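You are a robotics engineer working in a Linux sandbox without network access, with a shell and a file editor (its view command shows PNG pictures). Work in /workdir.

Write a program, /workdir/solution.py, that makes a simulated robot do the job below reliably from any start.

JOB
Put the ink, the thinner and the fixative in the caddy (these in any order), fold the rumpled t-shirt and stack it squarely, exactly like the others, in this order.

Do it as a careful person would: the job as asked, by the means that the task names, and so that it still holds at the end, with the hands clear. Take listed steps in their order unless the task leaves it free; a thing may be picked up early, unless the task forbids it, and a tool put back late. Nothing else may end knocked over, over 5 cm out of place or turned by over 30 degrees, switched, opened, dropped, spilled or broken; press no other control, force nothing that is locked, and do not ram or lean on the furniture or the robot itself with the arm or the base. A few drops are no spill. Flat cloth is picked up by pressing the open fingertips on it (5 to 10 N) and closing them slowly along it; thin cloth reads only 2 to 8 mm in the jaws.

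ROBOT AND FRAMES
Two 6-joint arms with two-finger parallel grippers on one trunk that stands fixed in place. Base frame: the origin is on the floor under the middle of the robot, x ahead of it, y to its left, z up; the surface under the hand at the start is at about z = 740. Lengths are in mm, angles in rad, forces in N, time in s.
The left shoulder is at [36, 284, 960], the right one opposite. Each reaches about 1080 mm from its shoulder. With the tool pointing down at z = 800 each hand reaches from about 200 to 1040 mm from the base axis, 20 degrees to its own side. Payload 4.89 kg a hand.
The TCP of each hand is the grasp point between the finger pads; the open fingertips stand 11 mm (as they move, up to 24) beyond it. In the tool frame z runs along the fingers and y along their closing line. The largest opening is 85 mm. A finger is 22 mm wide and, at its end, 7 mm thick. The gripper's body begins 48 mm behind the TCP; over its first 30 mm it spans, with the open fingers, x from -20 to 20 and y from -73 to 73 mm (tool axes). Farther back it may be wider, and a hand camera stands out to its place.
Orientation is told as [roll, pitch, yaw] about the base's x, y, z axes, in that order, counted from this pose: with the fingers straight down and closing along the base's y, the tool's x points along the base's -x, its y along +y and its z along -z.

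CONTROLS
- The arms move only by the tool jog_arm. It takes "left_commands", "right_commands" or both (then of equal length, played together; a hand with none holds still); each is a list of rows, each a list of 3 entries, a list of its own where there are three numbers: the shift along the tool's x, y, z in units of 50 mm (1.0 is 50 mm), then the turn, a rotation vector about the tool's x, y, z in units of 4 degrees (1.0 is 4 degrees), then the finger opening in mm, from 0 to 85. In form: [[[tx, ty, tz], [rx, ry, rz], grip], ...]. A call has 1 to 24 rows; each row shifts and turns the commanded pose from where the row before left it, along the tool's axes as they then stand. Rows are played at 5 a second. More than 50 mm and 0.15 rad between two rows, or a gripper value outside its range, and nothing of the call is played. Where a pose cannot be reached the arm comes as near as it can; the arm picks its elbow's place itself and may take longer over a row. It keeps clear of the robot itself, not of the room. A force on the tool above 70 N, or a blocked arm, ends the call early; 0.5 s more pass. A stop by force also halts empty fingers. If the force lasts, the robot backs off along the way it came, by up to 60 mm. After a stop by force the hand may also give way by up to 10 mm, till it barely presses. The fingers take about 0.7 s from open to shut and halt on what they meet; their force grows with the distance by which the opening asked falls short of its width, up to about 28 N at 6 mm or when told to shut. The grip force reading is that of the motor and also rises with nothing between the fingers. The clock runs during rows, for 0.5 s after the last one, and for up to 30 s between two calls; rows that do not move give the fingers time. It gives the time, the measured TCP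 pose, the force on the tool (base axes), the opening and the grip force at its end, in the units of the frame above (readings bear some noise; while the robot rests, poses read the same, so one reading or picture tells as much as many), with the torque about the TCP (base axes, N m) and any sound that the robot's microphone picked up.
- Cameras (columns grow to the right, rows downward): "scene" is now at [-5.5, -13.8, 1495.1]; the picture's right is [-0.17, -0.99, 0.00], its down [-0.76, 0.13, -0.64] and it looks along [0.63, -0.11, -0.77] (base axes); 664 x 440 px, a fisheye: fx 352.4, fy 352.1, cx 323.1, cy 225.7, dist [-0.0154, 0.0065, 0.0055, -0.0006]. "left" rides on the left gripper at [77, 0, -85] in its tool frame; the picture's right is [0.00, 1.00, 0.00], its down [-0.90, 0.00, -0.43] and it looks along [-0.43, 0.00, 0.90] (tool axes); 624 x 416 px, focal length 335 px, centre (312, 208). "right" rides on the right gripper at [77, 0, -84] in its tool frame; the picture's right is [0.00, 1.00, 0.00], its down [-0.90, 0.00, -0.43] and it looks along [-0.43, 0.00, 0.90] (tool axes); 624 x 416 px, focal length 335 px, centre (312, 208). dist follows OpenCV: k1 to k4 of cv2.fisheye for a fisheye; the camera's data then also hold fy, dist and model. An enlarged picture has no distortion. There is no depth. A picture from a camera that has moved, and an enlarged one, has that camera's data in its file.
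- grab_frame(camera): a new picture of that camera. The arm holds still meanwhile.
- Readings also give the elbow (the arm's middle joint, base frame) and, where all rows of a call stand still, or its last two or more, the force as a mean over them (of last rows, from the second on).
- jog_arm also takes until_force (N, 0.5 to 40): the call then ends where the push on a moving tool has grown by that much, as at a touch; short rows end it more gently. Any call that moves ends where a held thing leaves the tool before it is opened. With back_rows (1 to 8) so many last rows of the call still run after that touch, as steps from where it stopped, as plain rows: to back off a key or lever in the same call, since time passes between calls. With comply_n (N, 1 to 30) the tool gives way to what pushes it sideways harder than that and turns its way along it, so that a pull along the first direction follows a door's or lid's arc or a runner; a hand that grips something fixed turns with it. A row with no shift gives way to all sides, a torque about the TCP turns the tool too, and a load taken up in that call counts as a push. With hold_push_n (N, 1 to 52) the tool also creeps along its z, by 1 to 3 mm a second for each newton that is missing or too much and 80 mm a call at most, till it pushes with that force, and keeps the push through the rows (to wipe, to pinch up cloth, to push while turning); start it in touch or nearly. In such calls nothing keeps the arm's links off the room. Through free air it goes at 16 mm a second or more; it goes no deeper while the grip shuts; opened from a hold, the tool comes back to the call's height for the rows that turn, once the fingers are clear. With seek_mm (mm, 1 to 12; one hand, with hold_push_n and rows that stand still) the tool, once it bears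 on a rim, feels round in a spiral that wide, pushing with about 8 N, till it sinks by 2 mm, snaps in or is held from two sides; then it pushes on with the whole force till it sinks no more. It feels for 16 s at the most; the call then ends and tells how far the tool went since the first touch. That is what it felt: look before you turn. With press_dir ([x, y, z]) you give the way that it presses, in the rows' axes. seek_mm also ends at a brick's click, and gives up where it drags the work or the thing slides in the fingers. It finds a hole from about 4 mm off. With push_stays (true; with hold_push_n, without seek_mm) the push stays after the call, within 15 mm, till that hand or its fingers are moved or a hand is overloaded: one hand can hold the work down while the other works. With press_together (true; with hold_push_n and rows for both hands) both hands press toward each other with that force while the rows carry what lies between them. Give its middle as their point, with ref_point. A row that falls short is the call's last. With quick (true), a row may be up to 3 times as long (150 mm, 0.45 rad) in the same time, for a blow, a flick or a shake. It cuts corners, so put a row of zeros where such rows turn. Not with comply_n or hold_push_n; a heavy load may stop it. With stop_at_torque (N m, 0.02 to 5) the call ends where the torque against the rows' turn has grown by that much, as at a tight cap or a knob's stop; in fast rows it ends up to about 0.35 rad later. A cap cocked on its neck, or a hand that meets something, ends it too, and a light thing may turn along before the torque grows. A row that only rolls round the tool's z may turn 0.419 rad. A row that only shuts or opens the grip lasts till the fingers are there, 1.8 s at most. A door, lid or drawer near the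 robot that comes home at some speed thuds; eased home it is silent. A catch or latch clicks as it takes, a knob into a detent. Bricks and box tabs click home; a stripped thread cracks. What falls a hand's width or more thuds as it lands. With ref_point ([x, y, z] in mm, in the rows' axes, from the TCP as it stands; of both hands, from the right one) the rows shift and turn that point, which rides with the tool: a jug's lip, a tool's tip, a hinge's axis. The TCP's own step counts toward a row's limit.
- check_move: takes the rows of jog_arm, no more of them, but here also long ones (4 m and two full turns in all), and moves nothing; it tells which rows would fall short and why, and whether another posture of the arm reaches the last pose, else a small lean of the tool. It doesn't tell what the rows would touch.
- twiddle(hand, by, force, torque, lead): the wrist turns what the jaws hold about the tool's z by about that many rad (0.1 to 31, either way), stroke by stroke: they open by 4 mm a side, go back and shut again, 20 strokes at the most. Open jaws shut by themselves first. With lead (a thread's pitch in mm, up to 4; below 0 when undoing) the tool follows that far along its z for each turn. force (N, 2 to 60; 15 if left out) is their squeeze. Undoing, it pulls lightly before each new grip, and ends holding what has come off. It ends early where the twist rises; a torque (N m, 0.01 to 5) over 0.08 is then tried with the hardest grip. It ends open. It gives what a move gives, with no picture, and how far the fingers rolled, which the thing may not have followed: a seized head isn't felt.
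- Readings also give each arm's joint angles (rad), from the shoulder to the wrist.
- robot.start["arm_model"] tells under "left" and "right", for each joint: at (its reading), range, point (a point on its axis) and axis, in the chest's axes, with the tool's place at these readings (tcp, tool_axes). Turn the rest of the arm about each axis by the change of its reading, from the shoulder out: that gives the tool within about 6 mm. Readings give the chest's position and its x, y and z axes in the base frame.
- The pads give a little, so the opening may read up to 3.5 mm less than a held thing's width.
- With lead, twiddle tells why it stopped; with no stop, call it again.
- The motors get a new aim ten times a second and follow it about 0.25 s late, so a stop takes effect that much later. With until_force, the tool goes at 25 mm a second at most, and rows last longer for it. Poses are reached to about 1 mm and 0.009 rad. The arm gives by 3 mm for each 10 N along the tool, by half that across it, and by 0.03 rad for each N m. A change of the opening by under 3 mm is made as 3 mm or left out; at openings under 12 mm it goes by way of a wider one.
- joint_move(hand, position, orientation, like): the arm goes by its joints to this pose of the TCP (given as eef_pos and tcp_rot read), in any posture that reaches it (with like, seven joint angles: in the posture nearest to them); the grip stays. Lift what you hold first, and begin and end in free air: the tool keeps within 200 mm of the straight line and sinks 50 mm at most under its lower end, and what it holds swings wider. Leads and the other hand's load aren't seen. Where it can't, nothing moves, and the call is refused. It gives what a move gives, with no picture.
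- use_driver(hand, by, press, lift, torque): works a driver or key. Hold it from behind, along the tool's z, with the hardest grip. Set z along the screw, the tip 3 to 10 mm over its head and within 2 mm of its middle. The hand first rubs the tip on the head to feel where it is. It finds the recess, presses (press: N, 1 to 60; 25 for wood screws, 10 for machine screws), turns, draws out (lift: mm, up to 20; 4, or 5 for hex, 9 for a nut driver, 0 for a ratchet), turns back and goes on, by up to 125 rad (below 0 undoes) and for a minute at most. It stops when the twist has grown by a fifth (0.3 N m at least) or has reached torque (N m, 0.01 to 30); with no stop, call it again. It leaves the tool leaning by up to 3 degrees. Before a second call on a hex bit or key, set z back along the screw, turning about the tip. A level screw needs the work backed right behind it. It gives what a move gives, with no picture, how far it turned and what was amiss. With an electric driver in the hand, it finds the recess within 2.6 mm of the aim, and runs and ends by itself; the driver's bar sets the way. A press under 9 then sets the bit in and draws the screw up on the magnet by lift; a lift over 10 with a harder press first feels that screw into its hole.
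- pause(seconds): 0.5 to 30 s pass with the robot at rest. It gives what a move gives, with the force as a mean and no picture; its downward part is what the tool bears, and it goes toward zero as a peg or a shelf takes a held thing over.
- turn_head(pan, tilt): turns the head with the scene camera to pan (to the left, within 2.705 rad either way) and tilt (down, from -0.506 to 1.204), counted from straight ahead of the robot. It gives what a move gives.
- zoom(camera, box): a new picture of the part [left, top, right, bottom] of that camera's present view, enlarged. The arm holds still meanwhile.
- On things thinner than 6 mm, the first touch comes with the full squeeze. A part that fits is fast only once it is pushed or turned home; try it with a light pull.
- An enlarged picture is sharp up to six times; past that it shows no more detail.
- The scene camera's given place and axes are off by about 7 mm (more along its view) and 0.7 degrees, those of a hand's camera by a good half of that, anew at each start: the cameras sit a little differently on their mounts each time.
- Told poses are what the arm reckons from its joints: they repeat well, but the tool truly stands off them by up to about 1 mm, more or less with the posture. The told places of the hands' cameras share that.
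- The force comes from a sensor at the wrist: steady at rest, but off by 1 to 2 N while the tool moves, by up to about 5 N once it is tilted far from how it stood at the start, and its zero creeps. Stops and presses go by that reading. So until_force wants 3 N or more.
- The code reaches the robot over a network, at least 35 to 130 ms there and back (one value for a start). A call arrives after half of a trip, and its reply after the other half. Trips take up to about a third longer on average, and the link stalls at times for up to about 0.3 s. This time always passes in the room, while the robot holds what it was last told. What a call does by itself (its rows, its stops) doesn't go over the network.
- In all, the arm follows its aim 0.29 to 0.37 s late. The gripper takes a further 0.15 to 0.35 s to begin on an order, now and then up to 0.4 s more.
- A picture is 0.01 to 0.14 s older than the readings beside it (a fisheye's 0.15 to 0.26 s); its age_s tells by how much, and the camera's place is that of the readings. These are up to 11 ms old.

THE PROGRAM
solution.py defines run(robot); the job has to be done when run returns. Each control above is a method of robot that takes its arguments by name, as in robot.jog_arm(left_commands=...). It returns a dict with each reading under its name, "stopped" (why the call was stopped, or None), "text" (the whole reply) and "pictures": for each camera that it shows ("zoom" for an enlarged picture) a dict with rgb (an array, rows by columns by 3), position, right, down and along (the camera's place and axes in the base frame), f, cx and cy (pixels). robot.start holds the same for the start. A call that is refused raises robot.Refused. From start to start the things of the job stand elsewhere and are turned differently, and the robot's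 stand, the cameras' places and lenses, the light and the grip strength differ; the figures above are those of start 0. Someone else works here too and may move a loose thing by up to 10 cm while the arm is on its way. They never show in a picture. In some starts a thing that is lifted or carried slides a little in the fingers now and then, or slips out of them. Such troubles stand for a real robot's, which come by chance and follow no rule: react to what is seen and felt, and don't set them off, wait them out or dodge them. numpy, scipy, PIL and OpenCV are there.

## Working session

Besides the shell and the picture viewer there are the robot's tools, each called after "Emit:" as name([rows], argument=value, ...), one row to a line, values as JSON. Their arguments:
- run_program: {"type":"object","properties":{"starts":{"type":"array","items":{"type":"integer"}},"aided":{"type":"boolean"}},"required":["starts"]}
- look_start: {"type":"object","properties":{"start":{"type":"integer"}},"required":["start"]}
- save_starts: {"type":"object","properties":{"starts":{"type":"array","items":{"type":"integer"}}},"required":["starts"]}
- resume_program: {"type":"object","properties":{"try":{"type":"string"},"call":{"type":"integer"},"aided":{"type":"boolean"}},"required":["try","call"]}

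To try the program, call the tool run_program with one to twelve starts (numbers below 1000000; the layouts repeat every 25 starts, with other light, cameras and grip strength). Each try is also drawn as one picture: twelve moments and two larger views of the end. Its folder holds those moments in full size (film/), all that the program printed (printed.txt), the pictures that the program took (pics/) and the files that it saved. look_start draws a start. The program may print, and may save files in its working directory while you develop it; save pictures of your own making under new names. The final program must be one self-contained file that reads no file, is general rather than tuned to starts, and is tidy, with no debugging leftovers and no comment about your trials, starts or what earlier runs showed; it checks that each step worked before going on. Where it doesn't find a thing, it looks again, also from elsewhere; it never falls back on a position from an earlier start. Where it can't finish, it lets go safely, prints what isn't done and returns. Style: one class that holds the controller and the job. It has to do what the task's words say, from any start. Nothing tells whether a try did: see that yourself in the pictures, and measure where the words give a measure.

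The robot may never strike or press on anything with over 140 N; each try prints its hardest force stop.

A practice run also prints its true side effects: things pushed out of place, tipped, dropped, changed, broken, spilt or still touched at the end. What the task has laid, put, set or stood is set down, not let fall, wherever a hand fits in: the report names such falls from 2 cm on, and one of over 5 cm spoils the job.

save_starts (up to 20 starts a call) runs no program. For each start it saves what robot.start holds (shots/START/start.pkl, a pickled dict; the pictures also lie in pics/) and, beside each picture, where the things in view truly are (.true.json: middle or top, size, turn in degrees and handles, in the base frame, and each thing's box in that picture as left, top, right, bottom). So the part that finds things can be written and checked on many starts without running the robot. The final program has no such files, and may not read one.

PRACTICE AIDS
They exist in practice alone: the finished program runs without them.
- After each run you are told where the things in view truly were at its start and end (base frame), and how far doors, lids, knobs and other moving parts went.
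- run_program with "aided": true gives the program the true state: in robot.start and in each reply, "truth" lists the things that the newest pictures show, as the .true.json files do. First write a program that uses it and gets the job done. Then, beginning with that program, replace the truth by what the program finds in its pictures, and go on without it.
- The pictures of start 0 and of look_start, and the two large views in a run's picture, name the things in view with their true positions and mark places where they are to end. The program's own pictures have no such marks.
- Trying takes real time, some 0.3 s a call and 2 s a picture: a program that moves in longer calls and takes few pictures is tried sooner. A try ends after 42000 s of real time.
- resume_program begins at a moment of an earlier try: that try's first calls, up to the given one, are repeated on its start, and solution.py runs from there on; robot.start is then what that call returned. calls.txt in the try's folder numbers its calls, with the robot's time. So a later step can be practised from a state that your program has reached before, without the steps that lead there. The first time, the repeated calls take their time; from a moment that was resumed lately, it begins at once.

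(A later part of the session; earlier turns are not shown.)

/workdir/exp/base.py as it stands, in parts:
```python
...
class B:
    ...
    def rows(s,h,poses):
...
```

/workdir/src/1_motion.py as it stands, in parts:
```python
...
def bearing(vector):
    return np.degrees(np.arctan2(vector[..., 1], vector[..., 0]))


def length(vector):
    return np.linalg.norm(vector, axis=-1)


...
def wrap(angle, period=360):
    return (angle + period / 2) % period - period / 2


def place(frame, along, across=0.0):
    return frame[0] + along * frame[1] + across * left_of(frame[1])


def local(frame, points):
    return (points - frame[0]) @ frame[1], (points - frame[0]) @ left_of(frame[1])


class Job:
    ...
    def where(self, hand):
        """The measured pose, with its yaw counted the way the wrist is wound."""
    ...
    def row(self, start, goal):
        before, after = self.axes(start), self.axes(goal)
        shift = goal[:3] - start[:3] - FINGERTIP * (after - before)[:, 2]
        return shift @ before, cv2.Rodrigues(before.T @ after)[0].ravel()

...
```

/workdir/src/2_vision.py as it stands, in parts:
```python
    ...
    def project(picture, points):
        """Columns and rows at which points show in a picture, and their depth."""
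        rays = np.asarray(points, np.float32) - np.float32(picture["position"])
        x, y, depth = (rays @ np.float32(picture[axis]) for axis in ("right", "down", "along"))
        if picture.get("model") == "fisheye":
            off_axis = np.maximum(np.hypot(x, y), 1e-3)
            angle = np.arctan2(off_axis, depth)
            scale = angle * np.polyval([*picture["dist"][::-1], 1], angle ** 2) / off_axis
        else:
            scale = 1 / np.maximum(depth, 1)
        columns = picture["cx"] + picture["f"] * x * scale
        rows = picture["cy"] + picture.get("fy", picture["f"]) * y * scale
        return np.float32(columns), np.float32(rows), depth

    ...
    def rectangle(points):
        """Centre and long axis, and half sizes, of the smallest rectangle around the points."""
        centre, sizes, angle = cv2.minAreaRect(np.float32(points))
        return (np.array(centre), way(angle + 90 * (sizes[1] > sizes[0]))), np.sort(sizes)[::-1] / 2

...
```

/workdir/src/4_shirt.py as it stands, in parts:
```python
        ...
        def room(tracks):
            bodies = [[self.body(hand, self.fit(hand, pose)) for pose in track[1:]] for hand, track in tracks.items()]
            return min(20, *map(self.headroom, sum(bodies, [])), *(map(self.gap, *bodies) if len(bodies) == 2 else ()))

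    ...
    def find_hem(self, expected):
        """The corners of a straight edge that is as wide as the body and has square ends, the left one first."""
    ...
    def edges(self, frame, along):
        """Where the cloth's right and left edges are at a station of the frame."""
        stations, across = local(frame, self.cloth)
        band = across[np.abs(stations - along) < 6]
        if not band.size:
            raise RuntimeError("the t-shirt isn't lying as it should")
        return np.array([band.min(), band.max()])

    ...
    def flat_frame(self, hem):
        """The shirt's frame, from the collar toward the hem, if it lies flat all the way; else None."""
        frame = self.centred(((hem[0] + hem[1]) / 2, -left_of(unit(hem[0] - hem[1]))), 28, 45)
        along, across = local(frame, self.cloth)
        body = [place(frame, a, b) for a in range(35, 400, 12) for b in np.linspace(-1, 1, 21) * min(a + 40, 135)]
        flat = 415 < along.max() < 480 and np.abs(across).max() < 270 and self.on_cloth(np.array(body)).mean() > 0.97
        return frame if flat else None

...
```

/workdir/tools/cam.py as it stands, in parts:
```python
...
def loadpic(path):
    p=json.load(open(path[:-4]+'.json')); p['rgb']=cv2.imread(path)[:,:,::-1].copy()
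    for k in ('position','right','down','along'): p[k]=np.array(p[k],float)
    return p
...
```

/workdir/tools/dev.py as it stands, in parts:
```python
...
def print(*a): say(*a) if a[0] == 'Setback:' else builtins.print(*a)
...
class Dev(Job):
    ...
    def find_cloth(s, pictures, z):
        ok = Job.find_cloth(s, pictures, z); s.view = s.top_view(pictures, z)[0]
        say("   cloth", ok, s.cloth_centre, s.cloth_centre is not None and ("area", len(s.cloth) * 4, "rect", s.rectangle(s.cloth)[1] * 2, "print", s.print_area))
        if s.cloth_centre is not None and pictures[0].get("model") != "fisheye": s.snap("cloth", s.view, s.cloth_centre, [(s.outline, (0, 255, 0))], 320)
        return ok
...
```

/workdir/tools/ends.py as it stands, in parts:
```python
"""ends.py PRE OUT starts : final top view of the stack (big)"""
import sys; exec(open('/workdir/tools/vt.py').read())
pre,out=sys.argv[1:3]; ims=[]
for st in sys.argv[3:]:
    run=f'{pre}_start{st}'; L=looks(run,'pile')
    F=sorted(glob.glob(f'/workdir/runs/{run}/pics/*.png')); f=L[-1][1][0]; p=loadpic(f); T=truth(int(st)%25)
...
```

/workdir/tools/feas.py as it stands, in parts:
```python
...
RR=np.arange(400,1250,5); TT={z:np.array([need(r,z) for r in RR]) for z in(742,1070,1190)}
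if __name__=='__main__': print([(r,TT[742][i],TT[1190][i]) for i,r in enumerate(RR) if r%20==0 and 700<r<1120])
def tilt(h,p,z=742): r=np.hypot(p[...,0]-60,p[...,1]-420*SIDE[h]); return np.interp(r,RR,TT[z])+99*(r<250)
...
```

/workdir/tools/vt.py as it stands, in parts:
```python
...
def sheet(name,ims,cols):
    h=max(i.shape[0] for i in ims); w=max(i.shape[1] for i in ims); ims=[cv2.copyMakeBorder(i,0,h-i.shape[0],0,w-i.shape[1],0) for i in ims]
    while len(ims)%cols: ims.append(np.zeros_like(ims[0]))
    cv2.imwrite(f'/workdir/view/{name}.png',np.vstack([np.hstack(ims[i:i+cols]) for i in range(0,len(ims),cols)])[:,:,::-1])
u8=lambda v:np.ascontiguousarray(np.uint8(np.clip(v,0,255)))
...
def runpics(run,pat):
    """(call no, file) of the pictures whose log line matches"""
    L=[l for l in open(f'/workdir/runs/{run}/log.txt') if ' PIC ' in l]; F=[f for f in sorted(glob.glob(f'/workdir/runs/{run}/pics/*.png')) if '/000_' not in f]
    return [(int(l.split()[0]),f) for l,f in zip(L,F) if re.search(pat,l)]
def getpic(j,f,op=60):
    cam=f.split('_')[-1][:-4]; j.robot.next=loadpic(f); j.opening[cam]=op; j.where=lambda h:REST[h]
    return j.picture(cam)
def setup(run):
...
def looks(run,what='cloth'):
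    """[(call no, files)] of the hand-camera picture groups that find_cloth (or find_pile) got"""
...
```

View /workdir/view/e.png

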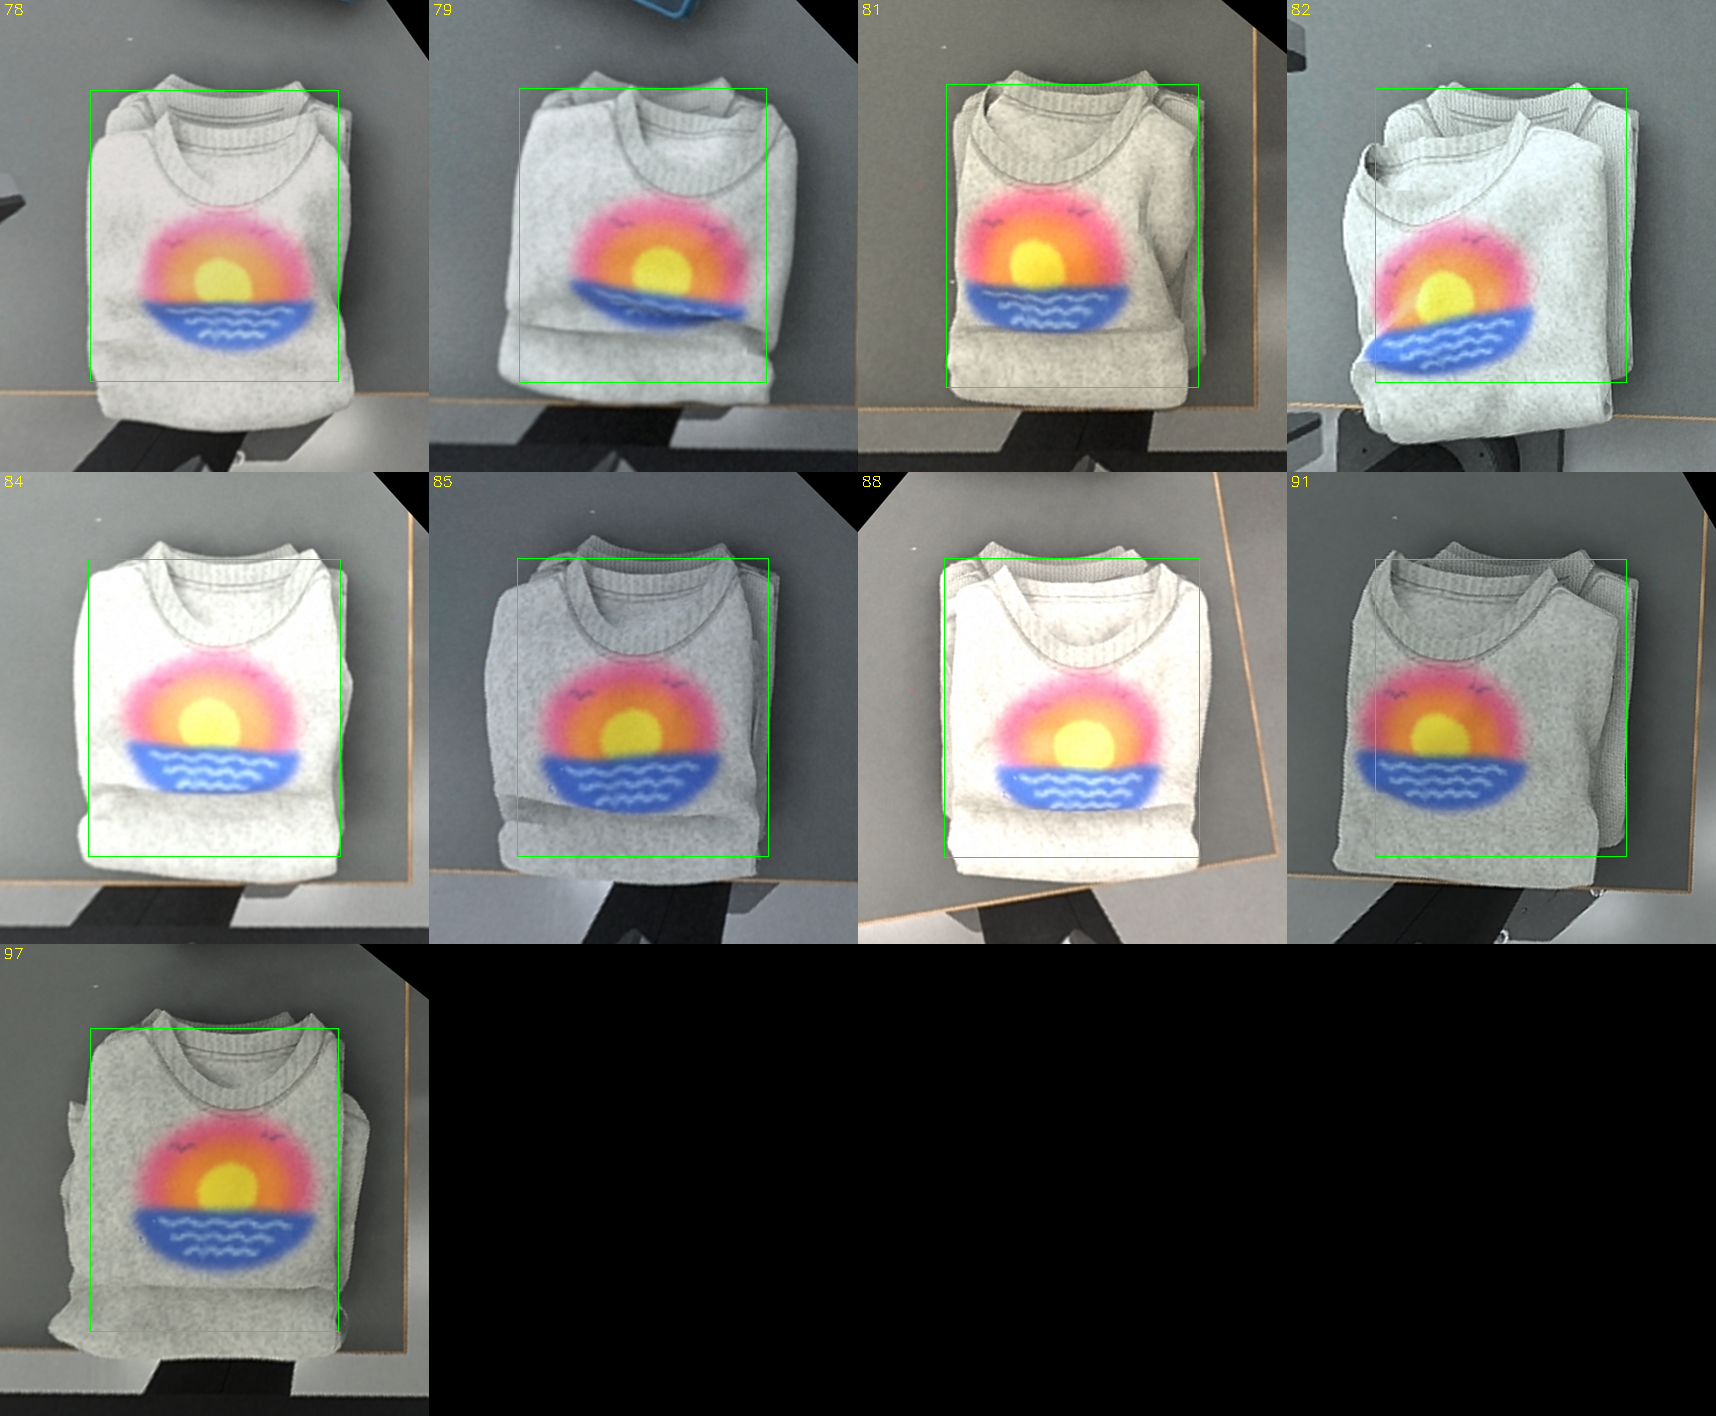

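View /workdir/view/s.png

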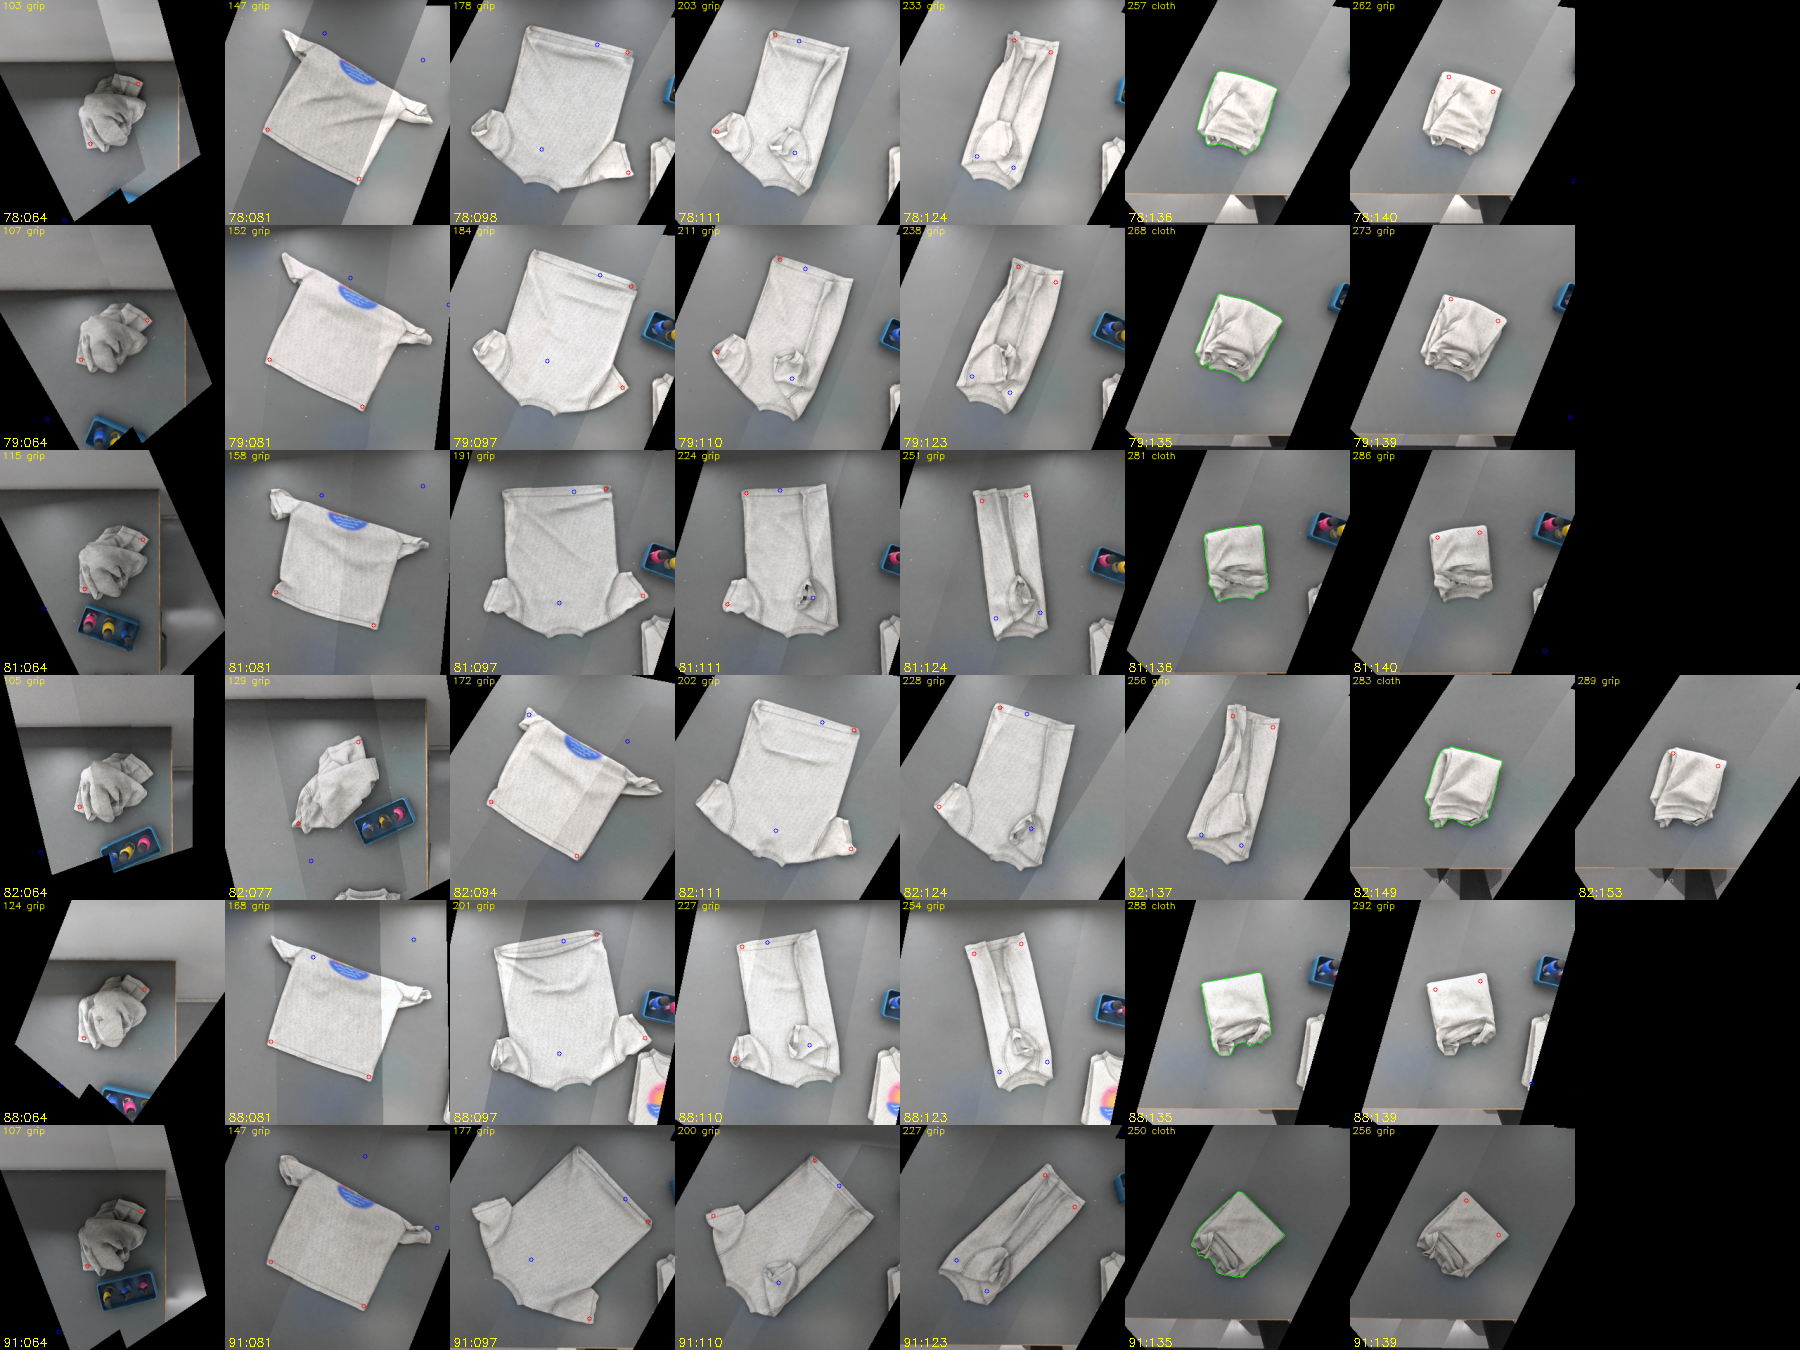

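```bash
cd /workdir && cat > tools/stages.py <<'E'
"""stages.py PRE OUT SCALE starts : fold stages in the shirt's frame (from the last flat_frame on)"""
import sys; exec(open('/workdir/tools/vt.py').read())
pre,out,s=sys.argv[1],sys.argv[2],float(sys.argv[3]); rows=[]
def fine(j,P,fr,a,b,z):
    Q=place(fr,a[:,None,None],b[None,:,None]); Q=np.dstack([Q,np.full(Q.shape[:2],z)]); im=np.zeros(Q.shape,np.float32); best=np.full(Q.shape[:2],1e9)
    for p in P:
        c,r,_=j.project(p,Q); ok=cv2.remap(p['free'],c,r,cv2.INTER_NEAREST)>0; d=np.where(ok,length(Q[...,:2]-p['position'][:2]),1e9); t=d<best; im[t]=cv2.remap(np.float32(p['rgb']),c,r,cv2.INTER_CUBIC)[t]; best=np.minimum(best,d)
    return u8(im*200/np.percentile(im,95))
for st in sys.argv[4:]:
    st,*k=st.split(':'); run=f'{pre}_start{st}'; j,T=setup(run); n=0; fl=[]
    for l in open(f'/workdir/runs/{run}/log.txt'):
        if l[0].isdigit(): n=int(l.split()[0])
        if l.startswith('   flat_frame (('): fl.append((n,[float(x) for x in re.findall(r'-?\d+\.?\d*',l)]))
    n0,_=fl[int(k[0]) if k else -1]; L=[x for x in looks(run) if x[0]>=n0][:5]; row=[]
    for i,(n,F) in enumerate(L):
        P=[getpic(j,f) for f in F]; j.find_cloth(P,746)
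        if i==0: fr=j.flat_frame(j.find_hem(None))
        w=250 if i<2 else 140; a=np.arange(470,-25,-s); b=np.arange(w,-w,-s); im=fine(j,P,fr,a,b,746 if i<3 else 756)
        for y,c in ((0,(255,255,0)),(92,(0,255,0)),(-92,(0,255,0))):
            x=int((w-y)/s); im[::4,x]=c
        for y in (0,223): im[int((470-y)/s),::4]=(0,255,0)
        cv2.putText(im,f'{st}:{n}',(3,12),0,.45,(255,255,0)); row.append(im)
    rows.append(np.hstack(row))
sheet(out,rows,1)
E
python3 tools/stages.py 011 m 1.0 78 81 82 91
```

```text
(no output)
```

View /workdir/view/m.png

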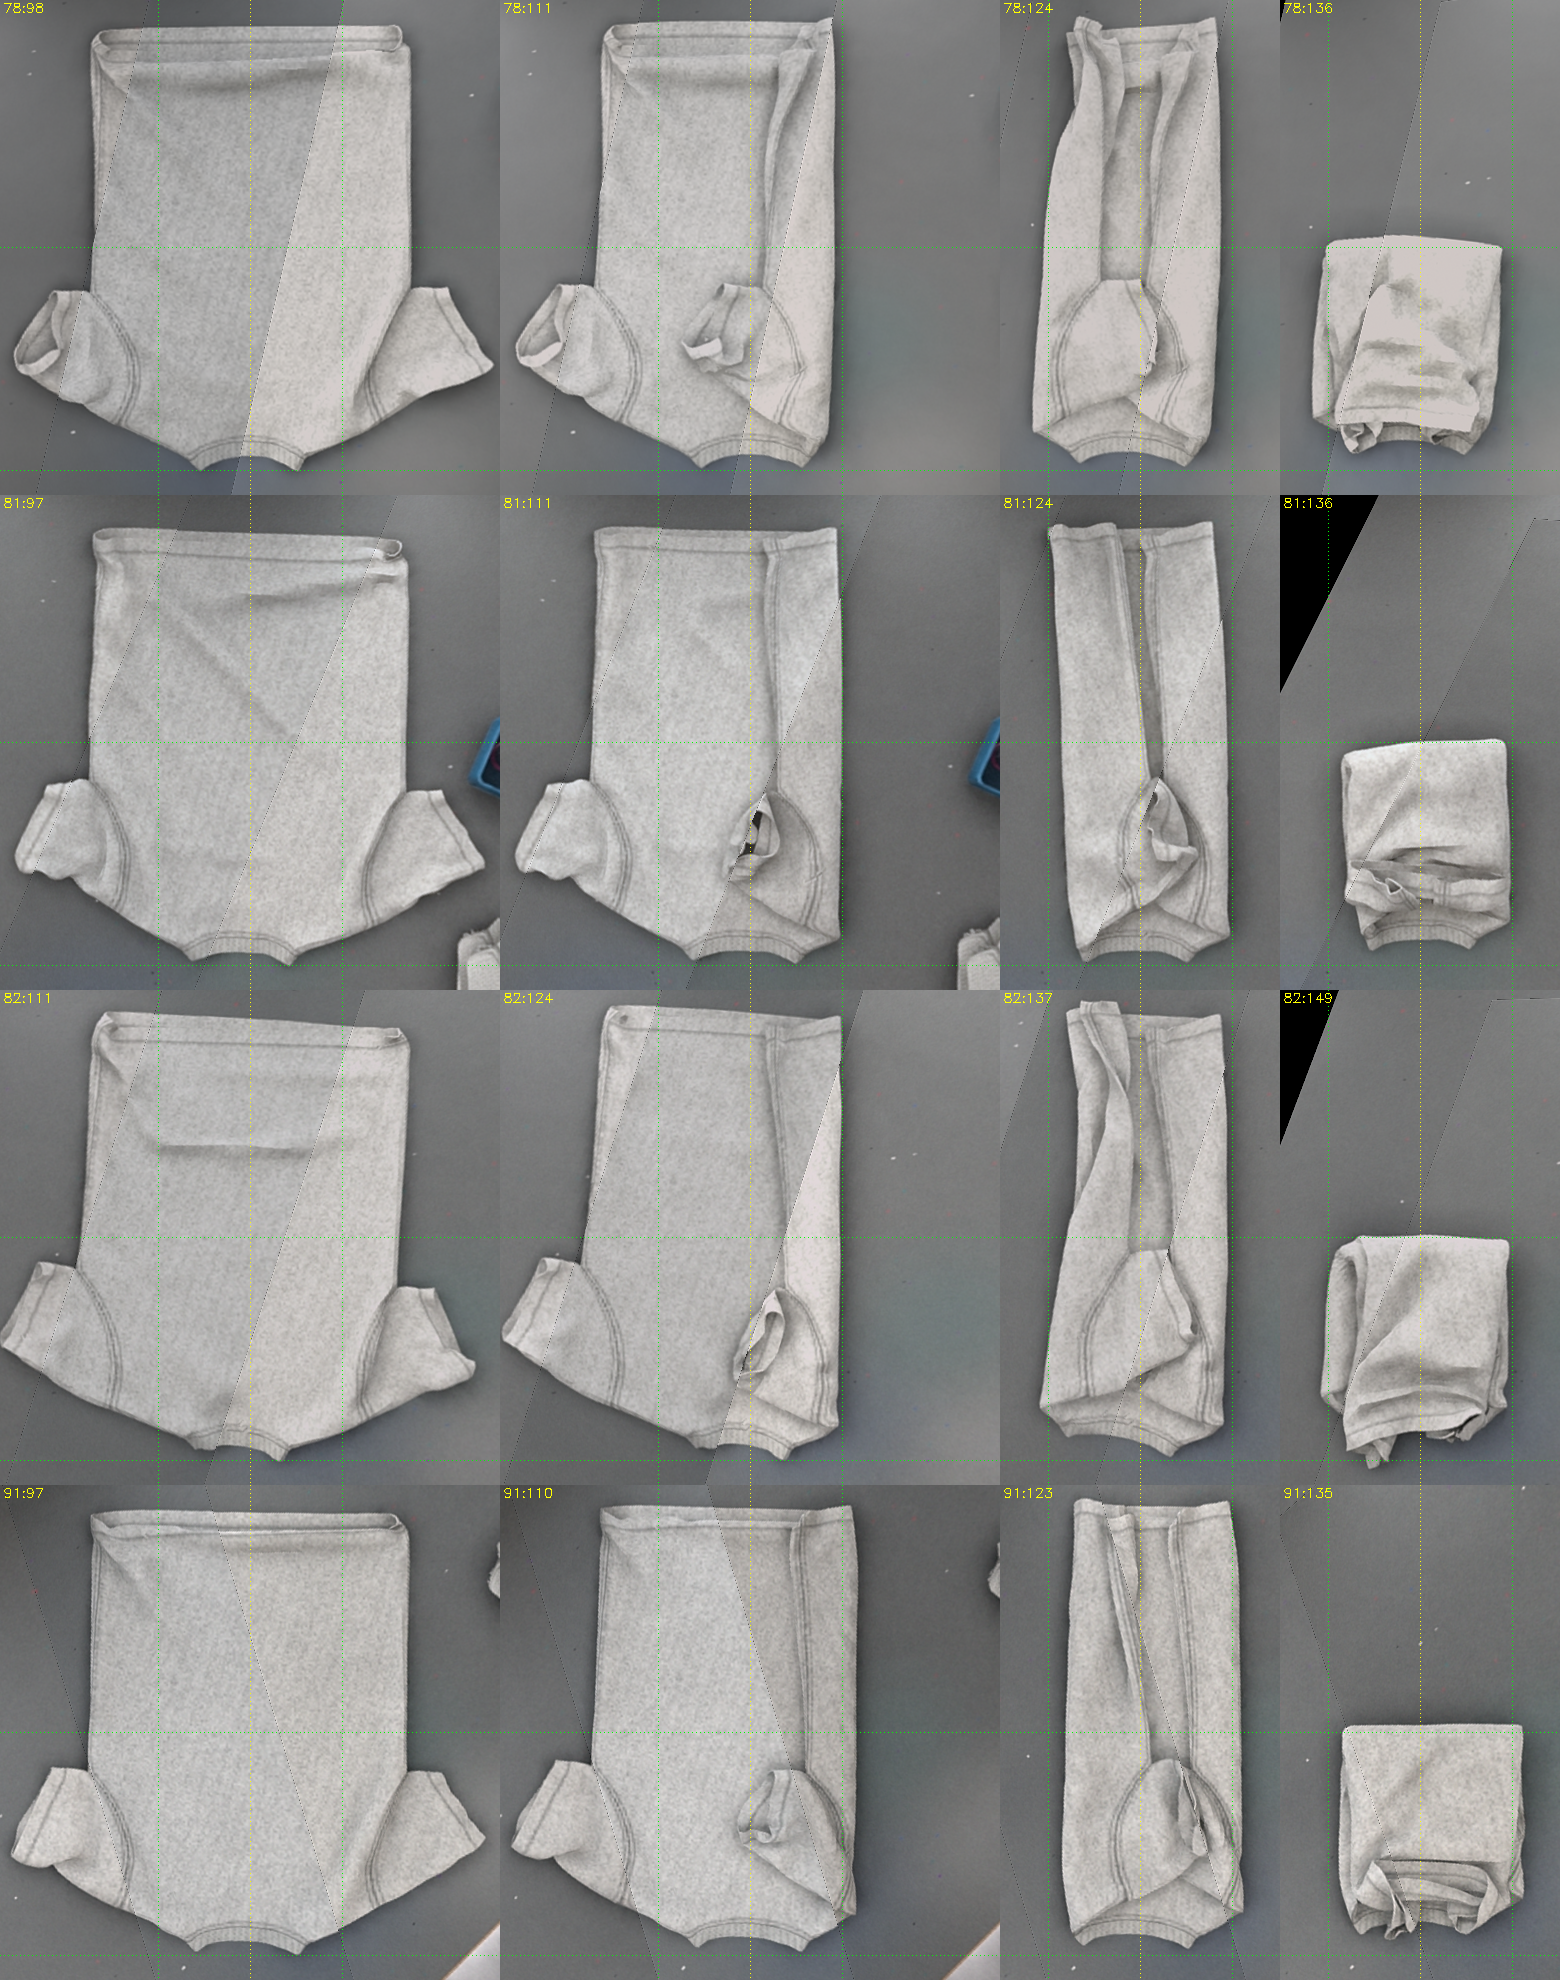

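```bash
cd /workdir && cat > tools/heights.py <<'E'
"""heights.py PRE OUT starts : top view + stereo height of the final stack"""
import sys; exec(open('/workdir/tools/vt.py').read())
def sweep(j,P,fr,a,b,zs):
    Q=place(fr,a[:,None,None],b[None,:,None]); best=np.full(Q.shape[:2],-2.); H=np.zeros(Q.shape[:2]); G=[np.log(np.float32(p['rgb']).mean(2)+10) for p in P]; G=[cv2.GaussianBlur(g,(0,0),.6)-cv2.GaussianBlur(g,(0,0),3) for g in G]; G=[g/np.sqrt(cv2.GaussianBlur(g*g,(0,0),3)+1e-5) for g in G]; S=[]
    for z in zs:
        I=[]
        for p,g in zip(P,G):
            c,r,_=j.project(p,np.dstack([Q,np.full(Q.shape[:2],z)])); I.append(cv2.remap(g,c,r,cv2.INTER_LINEAR))
        B=lambda x:cv2.GaussianBlur(x,(0,0),7); S.append(B(I[0]*I[1])/np.sqrt(B(I[0]**2)*B(I[1]**2)+1e-6))
    S=np.array(S); return zs[S.argmax(0)],S.max(0)
if __name__=='__main__':
  pre,out=sys.argv[1:3]; ims=[]
  for st in sys.argv[3:]:
    run=f'{pre}_start{st}'; L=looks(run,'pile'); P=[loadpic(f) for f in L[-1][1]]; j,_=setup(run); fr=j.pile[0]; s=1.; a=np.arange(150,-160,-s); b=np.arange(135,-135,-s)
    H,S=sweep(j,P,fr,a,b,np.arange(736,840,1.)); H=ndimage.median_filter(H,9)
    Q=place(fr,a[:,None,None],b[None,:,None]); c,r,_=j.project(P[0],np.dstack([Q,np.full(Q.shape[:2],800)])); im=u8(cv2.remap(np.float32(P[0]['rgb']),c,r,cv2.INTER_CUBIC))
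    hm=u8(cv2.applyColorMap(u8((H-775)*255/50),cv2.COLORMAP_TURBO)[:,:,::-1]*(S>.2)[...,None]); h=j.pile[1]
    for x in (im,hm): cv2.rectangle(x,(int((135-h[1])/s),int((150-h[0])/s)),(int((135+h[1])/s),int((150+h[0])/s)),(0,255,0),1)
    cv2.putText(im,st,(3,14),0,.5,(255,255,0)); ims+=[im,hm]; print(st,np.median(H[::15,105:165],axis=1).astype(int)[1:]-700)
  sheet(out,ims,6)
E
python3 tools/heights.py 011 e 78 79 81 82 84 85 88 91 97
```

```text
78 [ 36  36  55  59  74  76  78 105 111 115 114 109 105 103 105 103 103 103  99 104]
79 [ 36  36  60  78  80  91  99 103 108 111 110 110 108 101  95  94  97 100 114  36]
81 [ 36  36  49 100 103 108 114 118 125 128 124 120 119 113 110 111 107 104  97  36]
82 [ 50  40  60  86  89  91 105 110 116 119 115 113 111 108 106 104 105 100  96  49]
84 [ 36  48  83  83  85  99 107 115 120 121 116 116 117 110 105 105 107 110 122  39]
85 [ 36  45  83  84  84 108 117 118 117 117 116 115 119 120 109 109 107 102  54  52]
88 [ 43  47  36  52 103 106 109 113 115 114 113 114 114 113 103 103 103  97 115  42]
91 [ 41  43  44  86  89 105 110 115 116 116 113 107 107 107 107 105 105 100  97  70]
97 [ 36  36  36  42  49 101 104 111 109 117 113 114 118 117  40 102 102  97  95  53]
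```

View /workdir/view/e.png

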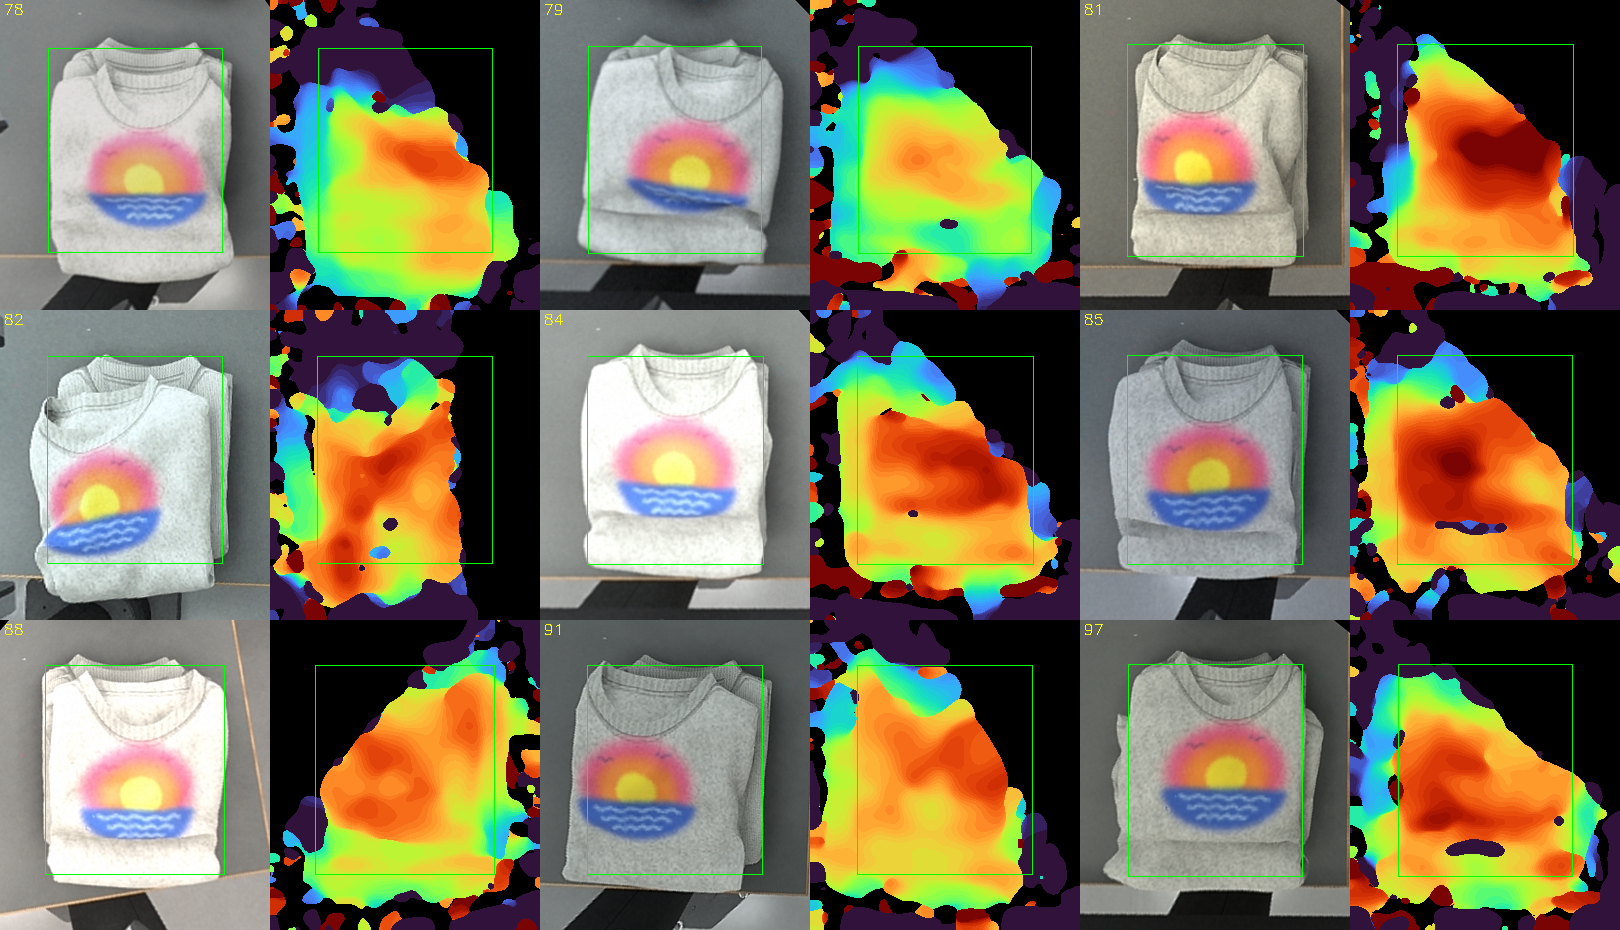

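View /workdir/runs/011_start84/film.png

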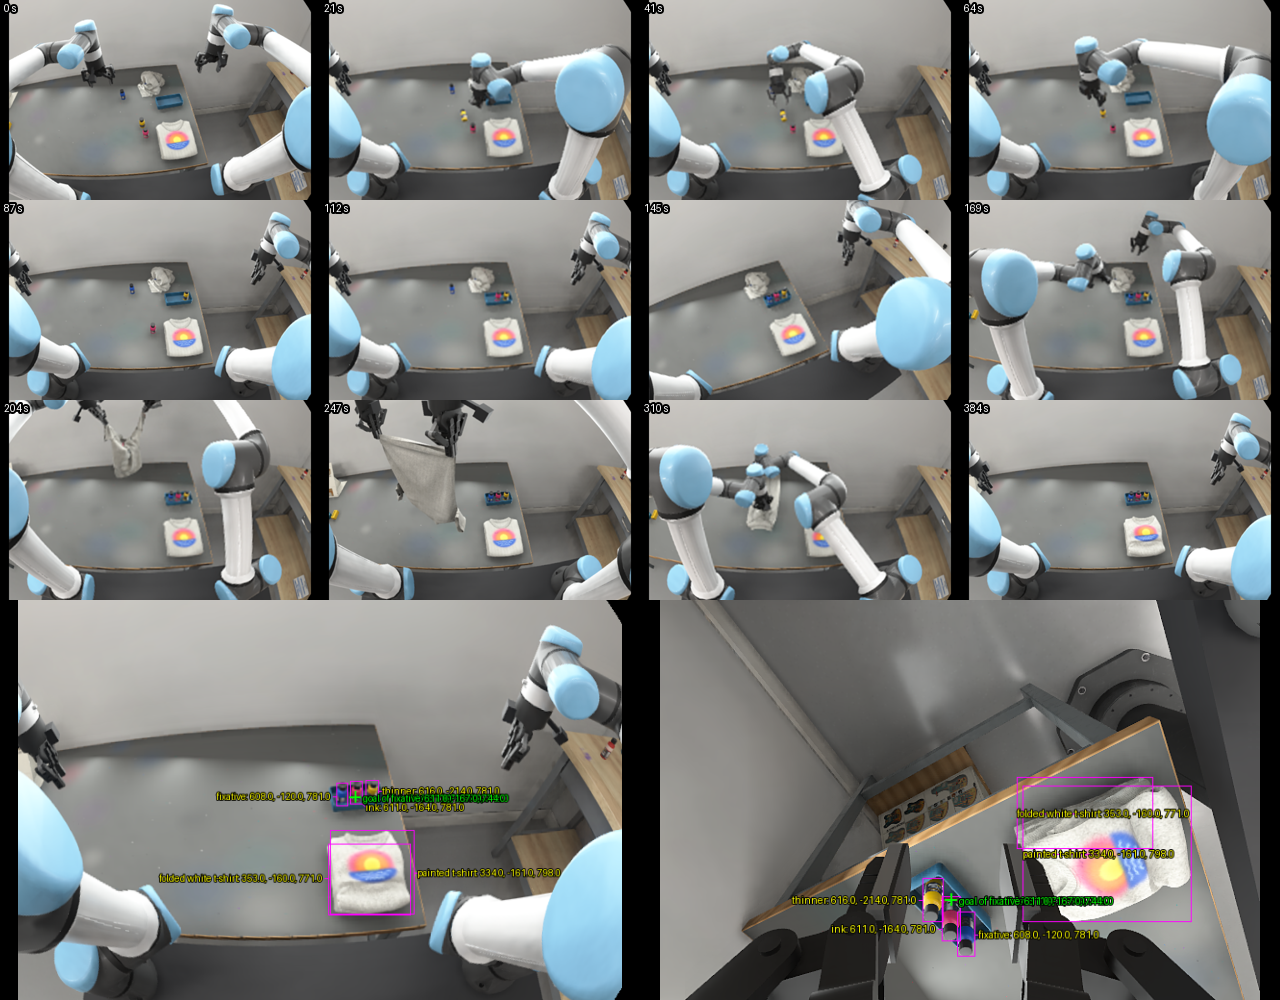

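```bash
cd /workdir && cat > tools/folds.py <<'E'
"""folds.py PRE starts: side-fold statistics"""
import sys; exec(open('/workdir/tools/vt.py').read())
num=lambda l:[float(x) for x in re.findall(r'-?\d+\.?\d*',l)]
def collar(j,fr,c=0):
    a,b=local(fr,j.outline); T=[]
    for s in (1,-1):
        m=(s*(b-c)>25)&(s*(b-c)<85); k=m&(a<a[m].min()+2.5); T.append(j.outline[k].mean(0))
    return np.array(local(fr,(T[0]+T[1])/2)),length(T[0]-T[1])
pre=sys.argv[1]
for st in sys.argv[2:]:
    run=f'{pre}_start{st}'; j,T=setup(run); LK=dict(looks(run)); n=0; lines=open(f'/workdir/runs/{run}/log.txt').read().split('\n'); fr=None; plan=None
    for i,l in enumerate(lines):
        if l[:1].isdigit(): n=int(l.split()[0])
        if l.startswith('   flat_frame (('):
            j.find_cloth([getpic(j,f) for f in LK[n]],746); fr=j.flat_frame(j.find_hem(None))
            if fr: c0=collar(j,fr); e0=j.edges(fr,400); print(st,n,'flat collar',c0[0],round(c0[1]),'len',round(local(fr,j.cloth)[0].max()),'hem',e0,'ang',round(bearing(fr[1])))
        if l.startswith('   plan'): plan=num(l); room=num(lines[i+1])
        if 'fold_side/grasp/pinch' in l: W=re.findall(r' w(\d+\.\d)',l)
        if l.startswith('   cloth True') and 'fold_side/look' in lines[i-1] and fr and len(plan)==10:
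            j.find_cloth([getpic(j,f) for f in LK[n]],750); c=collar(j,fr,c0[0][1]); S=np.array([local(fr,np.array(plan[k:k+2])) for k in (0,2)]); G=np.array([local(fr,np.array(plan[k:k+2])) for k in (4,7)]); o=np.argsort(S[:,0]); side=int(np.sign(S[0,1])); k=(side+1)//2
            Rr=np.array(room[1:]).reshape(2,7); e=j.edges(fr,400)
            print('    side %2d'%side,'slv',*('%4d'%x for x in (S[o[0],0],side*(S[o[0],1]-c0[0][1]),side*(G[o[0],1]-c0[0][1]))),'lr'[o[0]],'tw%4d'%wrap(Rr[o[0],5]-bearing(fr[1]),180),'w',W[o[0]],'-> shift%4d'%(side*(c[0][1]-c0[0][1])),'crease',*('%4d'%(side*(j.edges(fr,s)[k]-c[0][1])) for s in (55,90,130,223)),
              '| hem',*('%4d'%x for x in (S[o[1],0],side*S[o[1],1],side*G[o[1],1])),'tw%4d'%wrap(Rr[o[1],5]-bearing(fr[1]),180),'w',W[o[1]],'-> shift%4d'%(side*(e[1-k]-e0[1-k])),'crease%4d'%(side*e[k]),'width',*('%4d'%np.ptp(j.edges(fr,s)) for s in (90,223,400))); c0=c; e0=e
E
python3 tools/folds.py 011 75 76 78 79 81 82 84 85 88 91 97 98 2>&1 | cut -c1-200
```

```text
78 98 flat collar [1.3 3.3] 94 len 447 hem [-162.1  162.4] ang -15
    side -1 slv  107  228  -25 l tw   0 w 2.9 -> shift   2 crease   81   82   84   86 | hem  436  136   46 tw   0 w 2.9 -> shift   9 crease  86 width  293  238  239
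    side  1 slv  122  220   -8 l tw   0 w 3.6 -> shift   8 crease   99   98   96   88 | hem  432  132   61 tw  34 w 3.1 -> shift  13 crease  69 width  183  179  142
79 97 flat collar [ 4.1 -6.8] 97 len 444 hem [-162.5  162.7] ang -20
    side -1 slv  146  205  -21 l tw   0 w 3.8 -> shift   0 crease   72   79   83   85 | hem  427  138   44 tw   0 w 3.5 -> shift   8 crease  88 width  296  244  242
    side  1 slv  123  219   -4 l tw   0 w 2.6 -> shift   5 crease  106  104  101   97 | hem  429  132   56 tw  44 w 3.2 -> shift   3 crease  69 width  188  188  153
81 97 flat collar [ 2.8 10.4] 92 len 441 hem [-155.9  155.5] ang 4
    side -1 slv  104  228  -11 l tw   0 w 2.4 -> shift   1 crease   98   98   99   97 | hem  415  136   46 tw   0 w 2.9 -> shift  -1 crease  87 width  320  251  244
    side  1 slv  117  212  -31 l tw   0 w 3.2 -> shift  -1 crease   65   67   70   73 | hem  428  142   48 tw  34 w 2.9 -> shift  10 crease  89 width  163  164  166
82 111 flat collar [5.3 6.8] 72 len 451 hem [-160.6  162.1] ang -13
    side -1 slv   95  216   -5 l tw   0 w 2.4 -> shift   0 crease   95   96   96   98 | hem  425  138   44 tw   0 w 4.0 -> shift   7 crease  90 width  299  259  245
    side  1 slv  127  228  -41 l tw   0 w 2.4 -> shift   6 crease   89   80   80   61 | hem  442  131   54 tw  30 w 3.2 -> shift   6 crease  69 width  178  163  154
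84 136 flat collar [4.6 0.4] 97 len 443 hem [-159.3  159.3] ang -2
    side -1 slv  107  214  -16 l tw   0 w 3.1 -> shift   2 crease   70   76   79   84 | hem  424  139   43 tw   0 w 3.5 -> shift   7 crease  87 width  274  240  238
    side  1 slv  128  223   -6 l tw   0 w 2.8 -> shift   9 crease   94   93   86   90 | hem  432  129   63 tw  30 w 2.1 -> shift   5 crease  99 width  174  180  180
85 115 flat collar [  4.6 -20.9] 101 len 419 hem [-157.8  162.3] ang -39
    side -1 slv  120  212  -56 l tw   0 w 3.0 -> shift  -1 crease   67   75   76   78 | hem  401  139   43 tw   0 w 3.7 -> shift  14 crease  88 width  275  239  236
    side  1 slv  126  191   36 l tw   0 w 3.0 -> shift   4 crease  104  104  102  103 | hem  416  130   59 tw  35 w 3.3 -> shift   2 crease  81 width  180  184  166
88 97 flat collar [3.1 5.5] 101 len 442 hem [-156.2  155.6] ang 10
    side -1 slv  106  228  -20 l tw   0 w 3.5 -> shift   5 crease   83   88   89   89 | hem  419  139   43 tw   0 w 2.6 -> shift   7 crease  87 width  299  243  236
    side  1 slv  122  208   -5 l tw   0 w 2.6 -> shift   1 crease   85   85   86   87 | hem  431  131   60 tw  34 w 2.6 -> shift  10 crease 100 width  174  175  177
91 97 flat collar [2.5 4.9] 100 len 448 hem [-160.6  160.5] ang -46
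    side -1 slv  118  221  -14 l tw   0 w 1.9 -> shift   2 crease  108  105  108  109 | hem  430  136   46 tw   0 w 2.6 -> shift   8 crease 108 width  316  265  260
    side  1 slv  121  219  -44 l tw   0 w 3.8 -> shift   2 crease   69   72   73   69 | hem  438  133   33 tw   0 w 3.5 -> shift   9 crease  68 width  178  176  166
98 110 flat collar [ 7.7 16.8] 91 len 448 hem [-159.   157.1] ang 1
98 138 flat collar [10.4 22. ] 95 len 449 hem [-160.   158.2] ang 2
    side  1 slv  136  219  -66 l tw  -9 w 3.3 -> shift   7 crease   55   56   57   65 | hem  435  139   43 tw  50 w 1.7 -> shift  11 crease  95 width  304  230  244
98 181 flat collar [  6.6 -10.2] 78 len 427 hem [-141.1  143.4] ang -7
    side -1 slv  125  170    6 l tw   0 w 3.6 -> shift   1 crease   84   84   84   84 | hem  412  119   63 tw   0 w 4.0 -> shift   4 crease  82 width  285  243  222
    side  1 slv  104  186   25 l tw   0 w 4.0 -> shift   3 crease   93   97  100  106 | hem  413  118   80 tw  34 w 3.3 -> shift   5 crease 103 width  184  193  180
```

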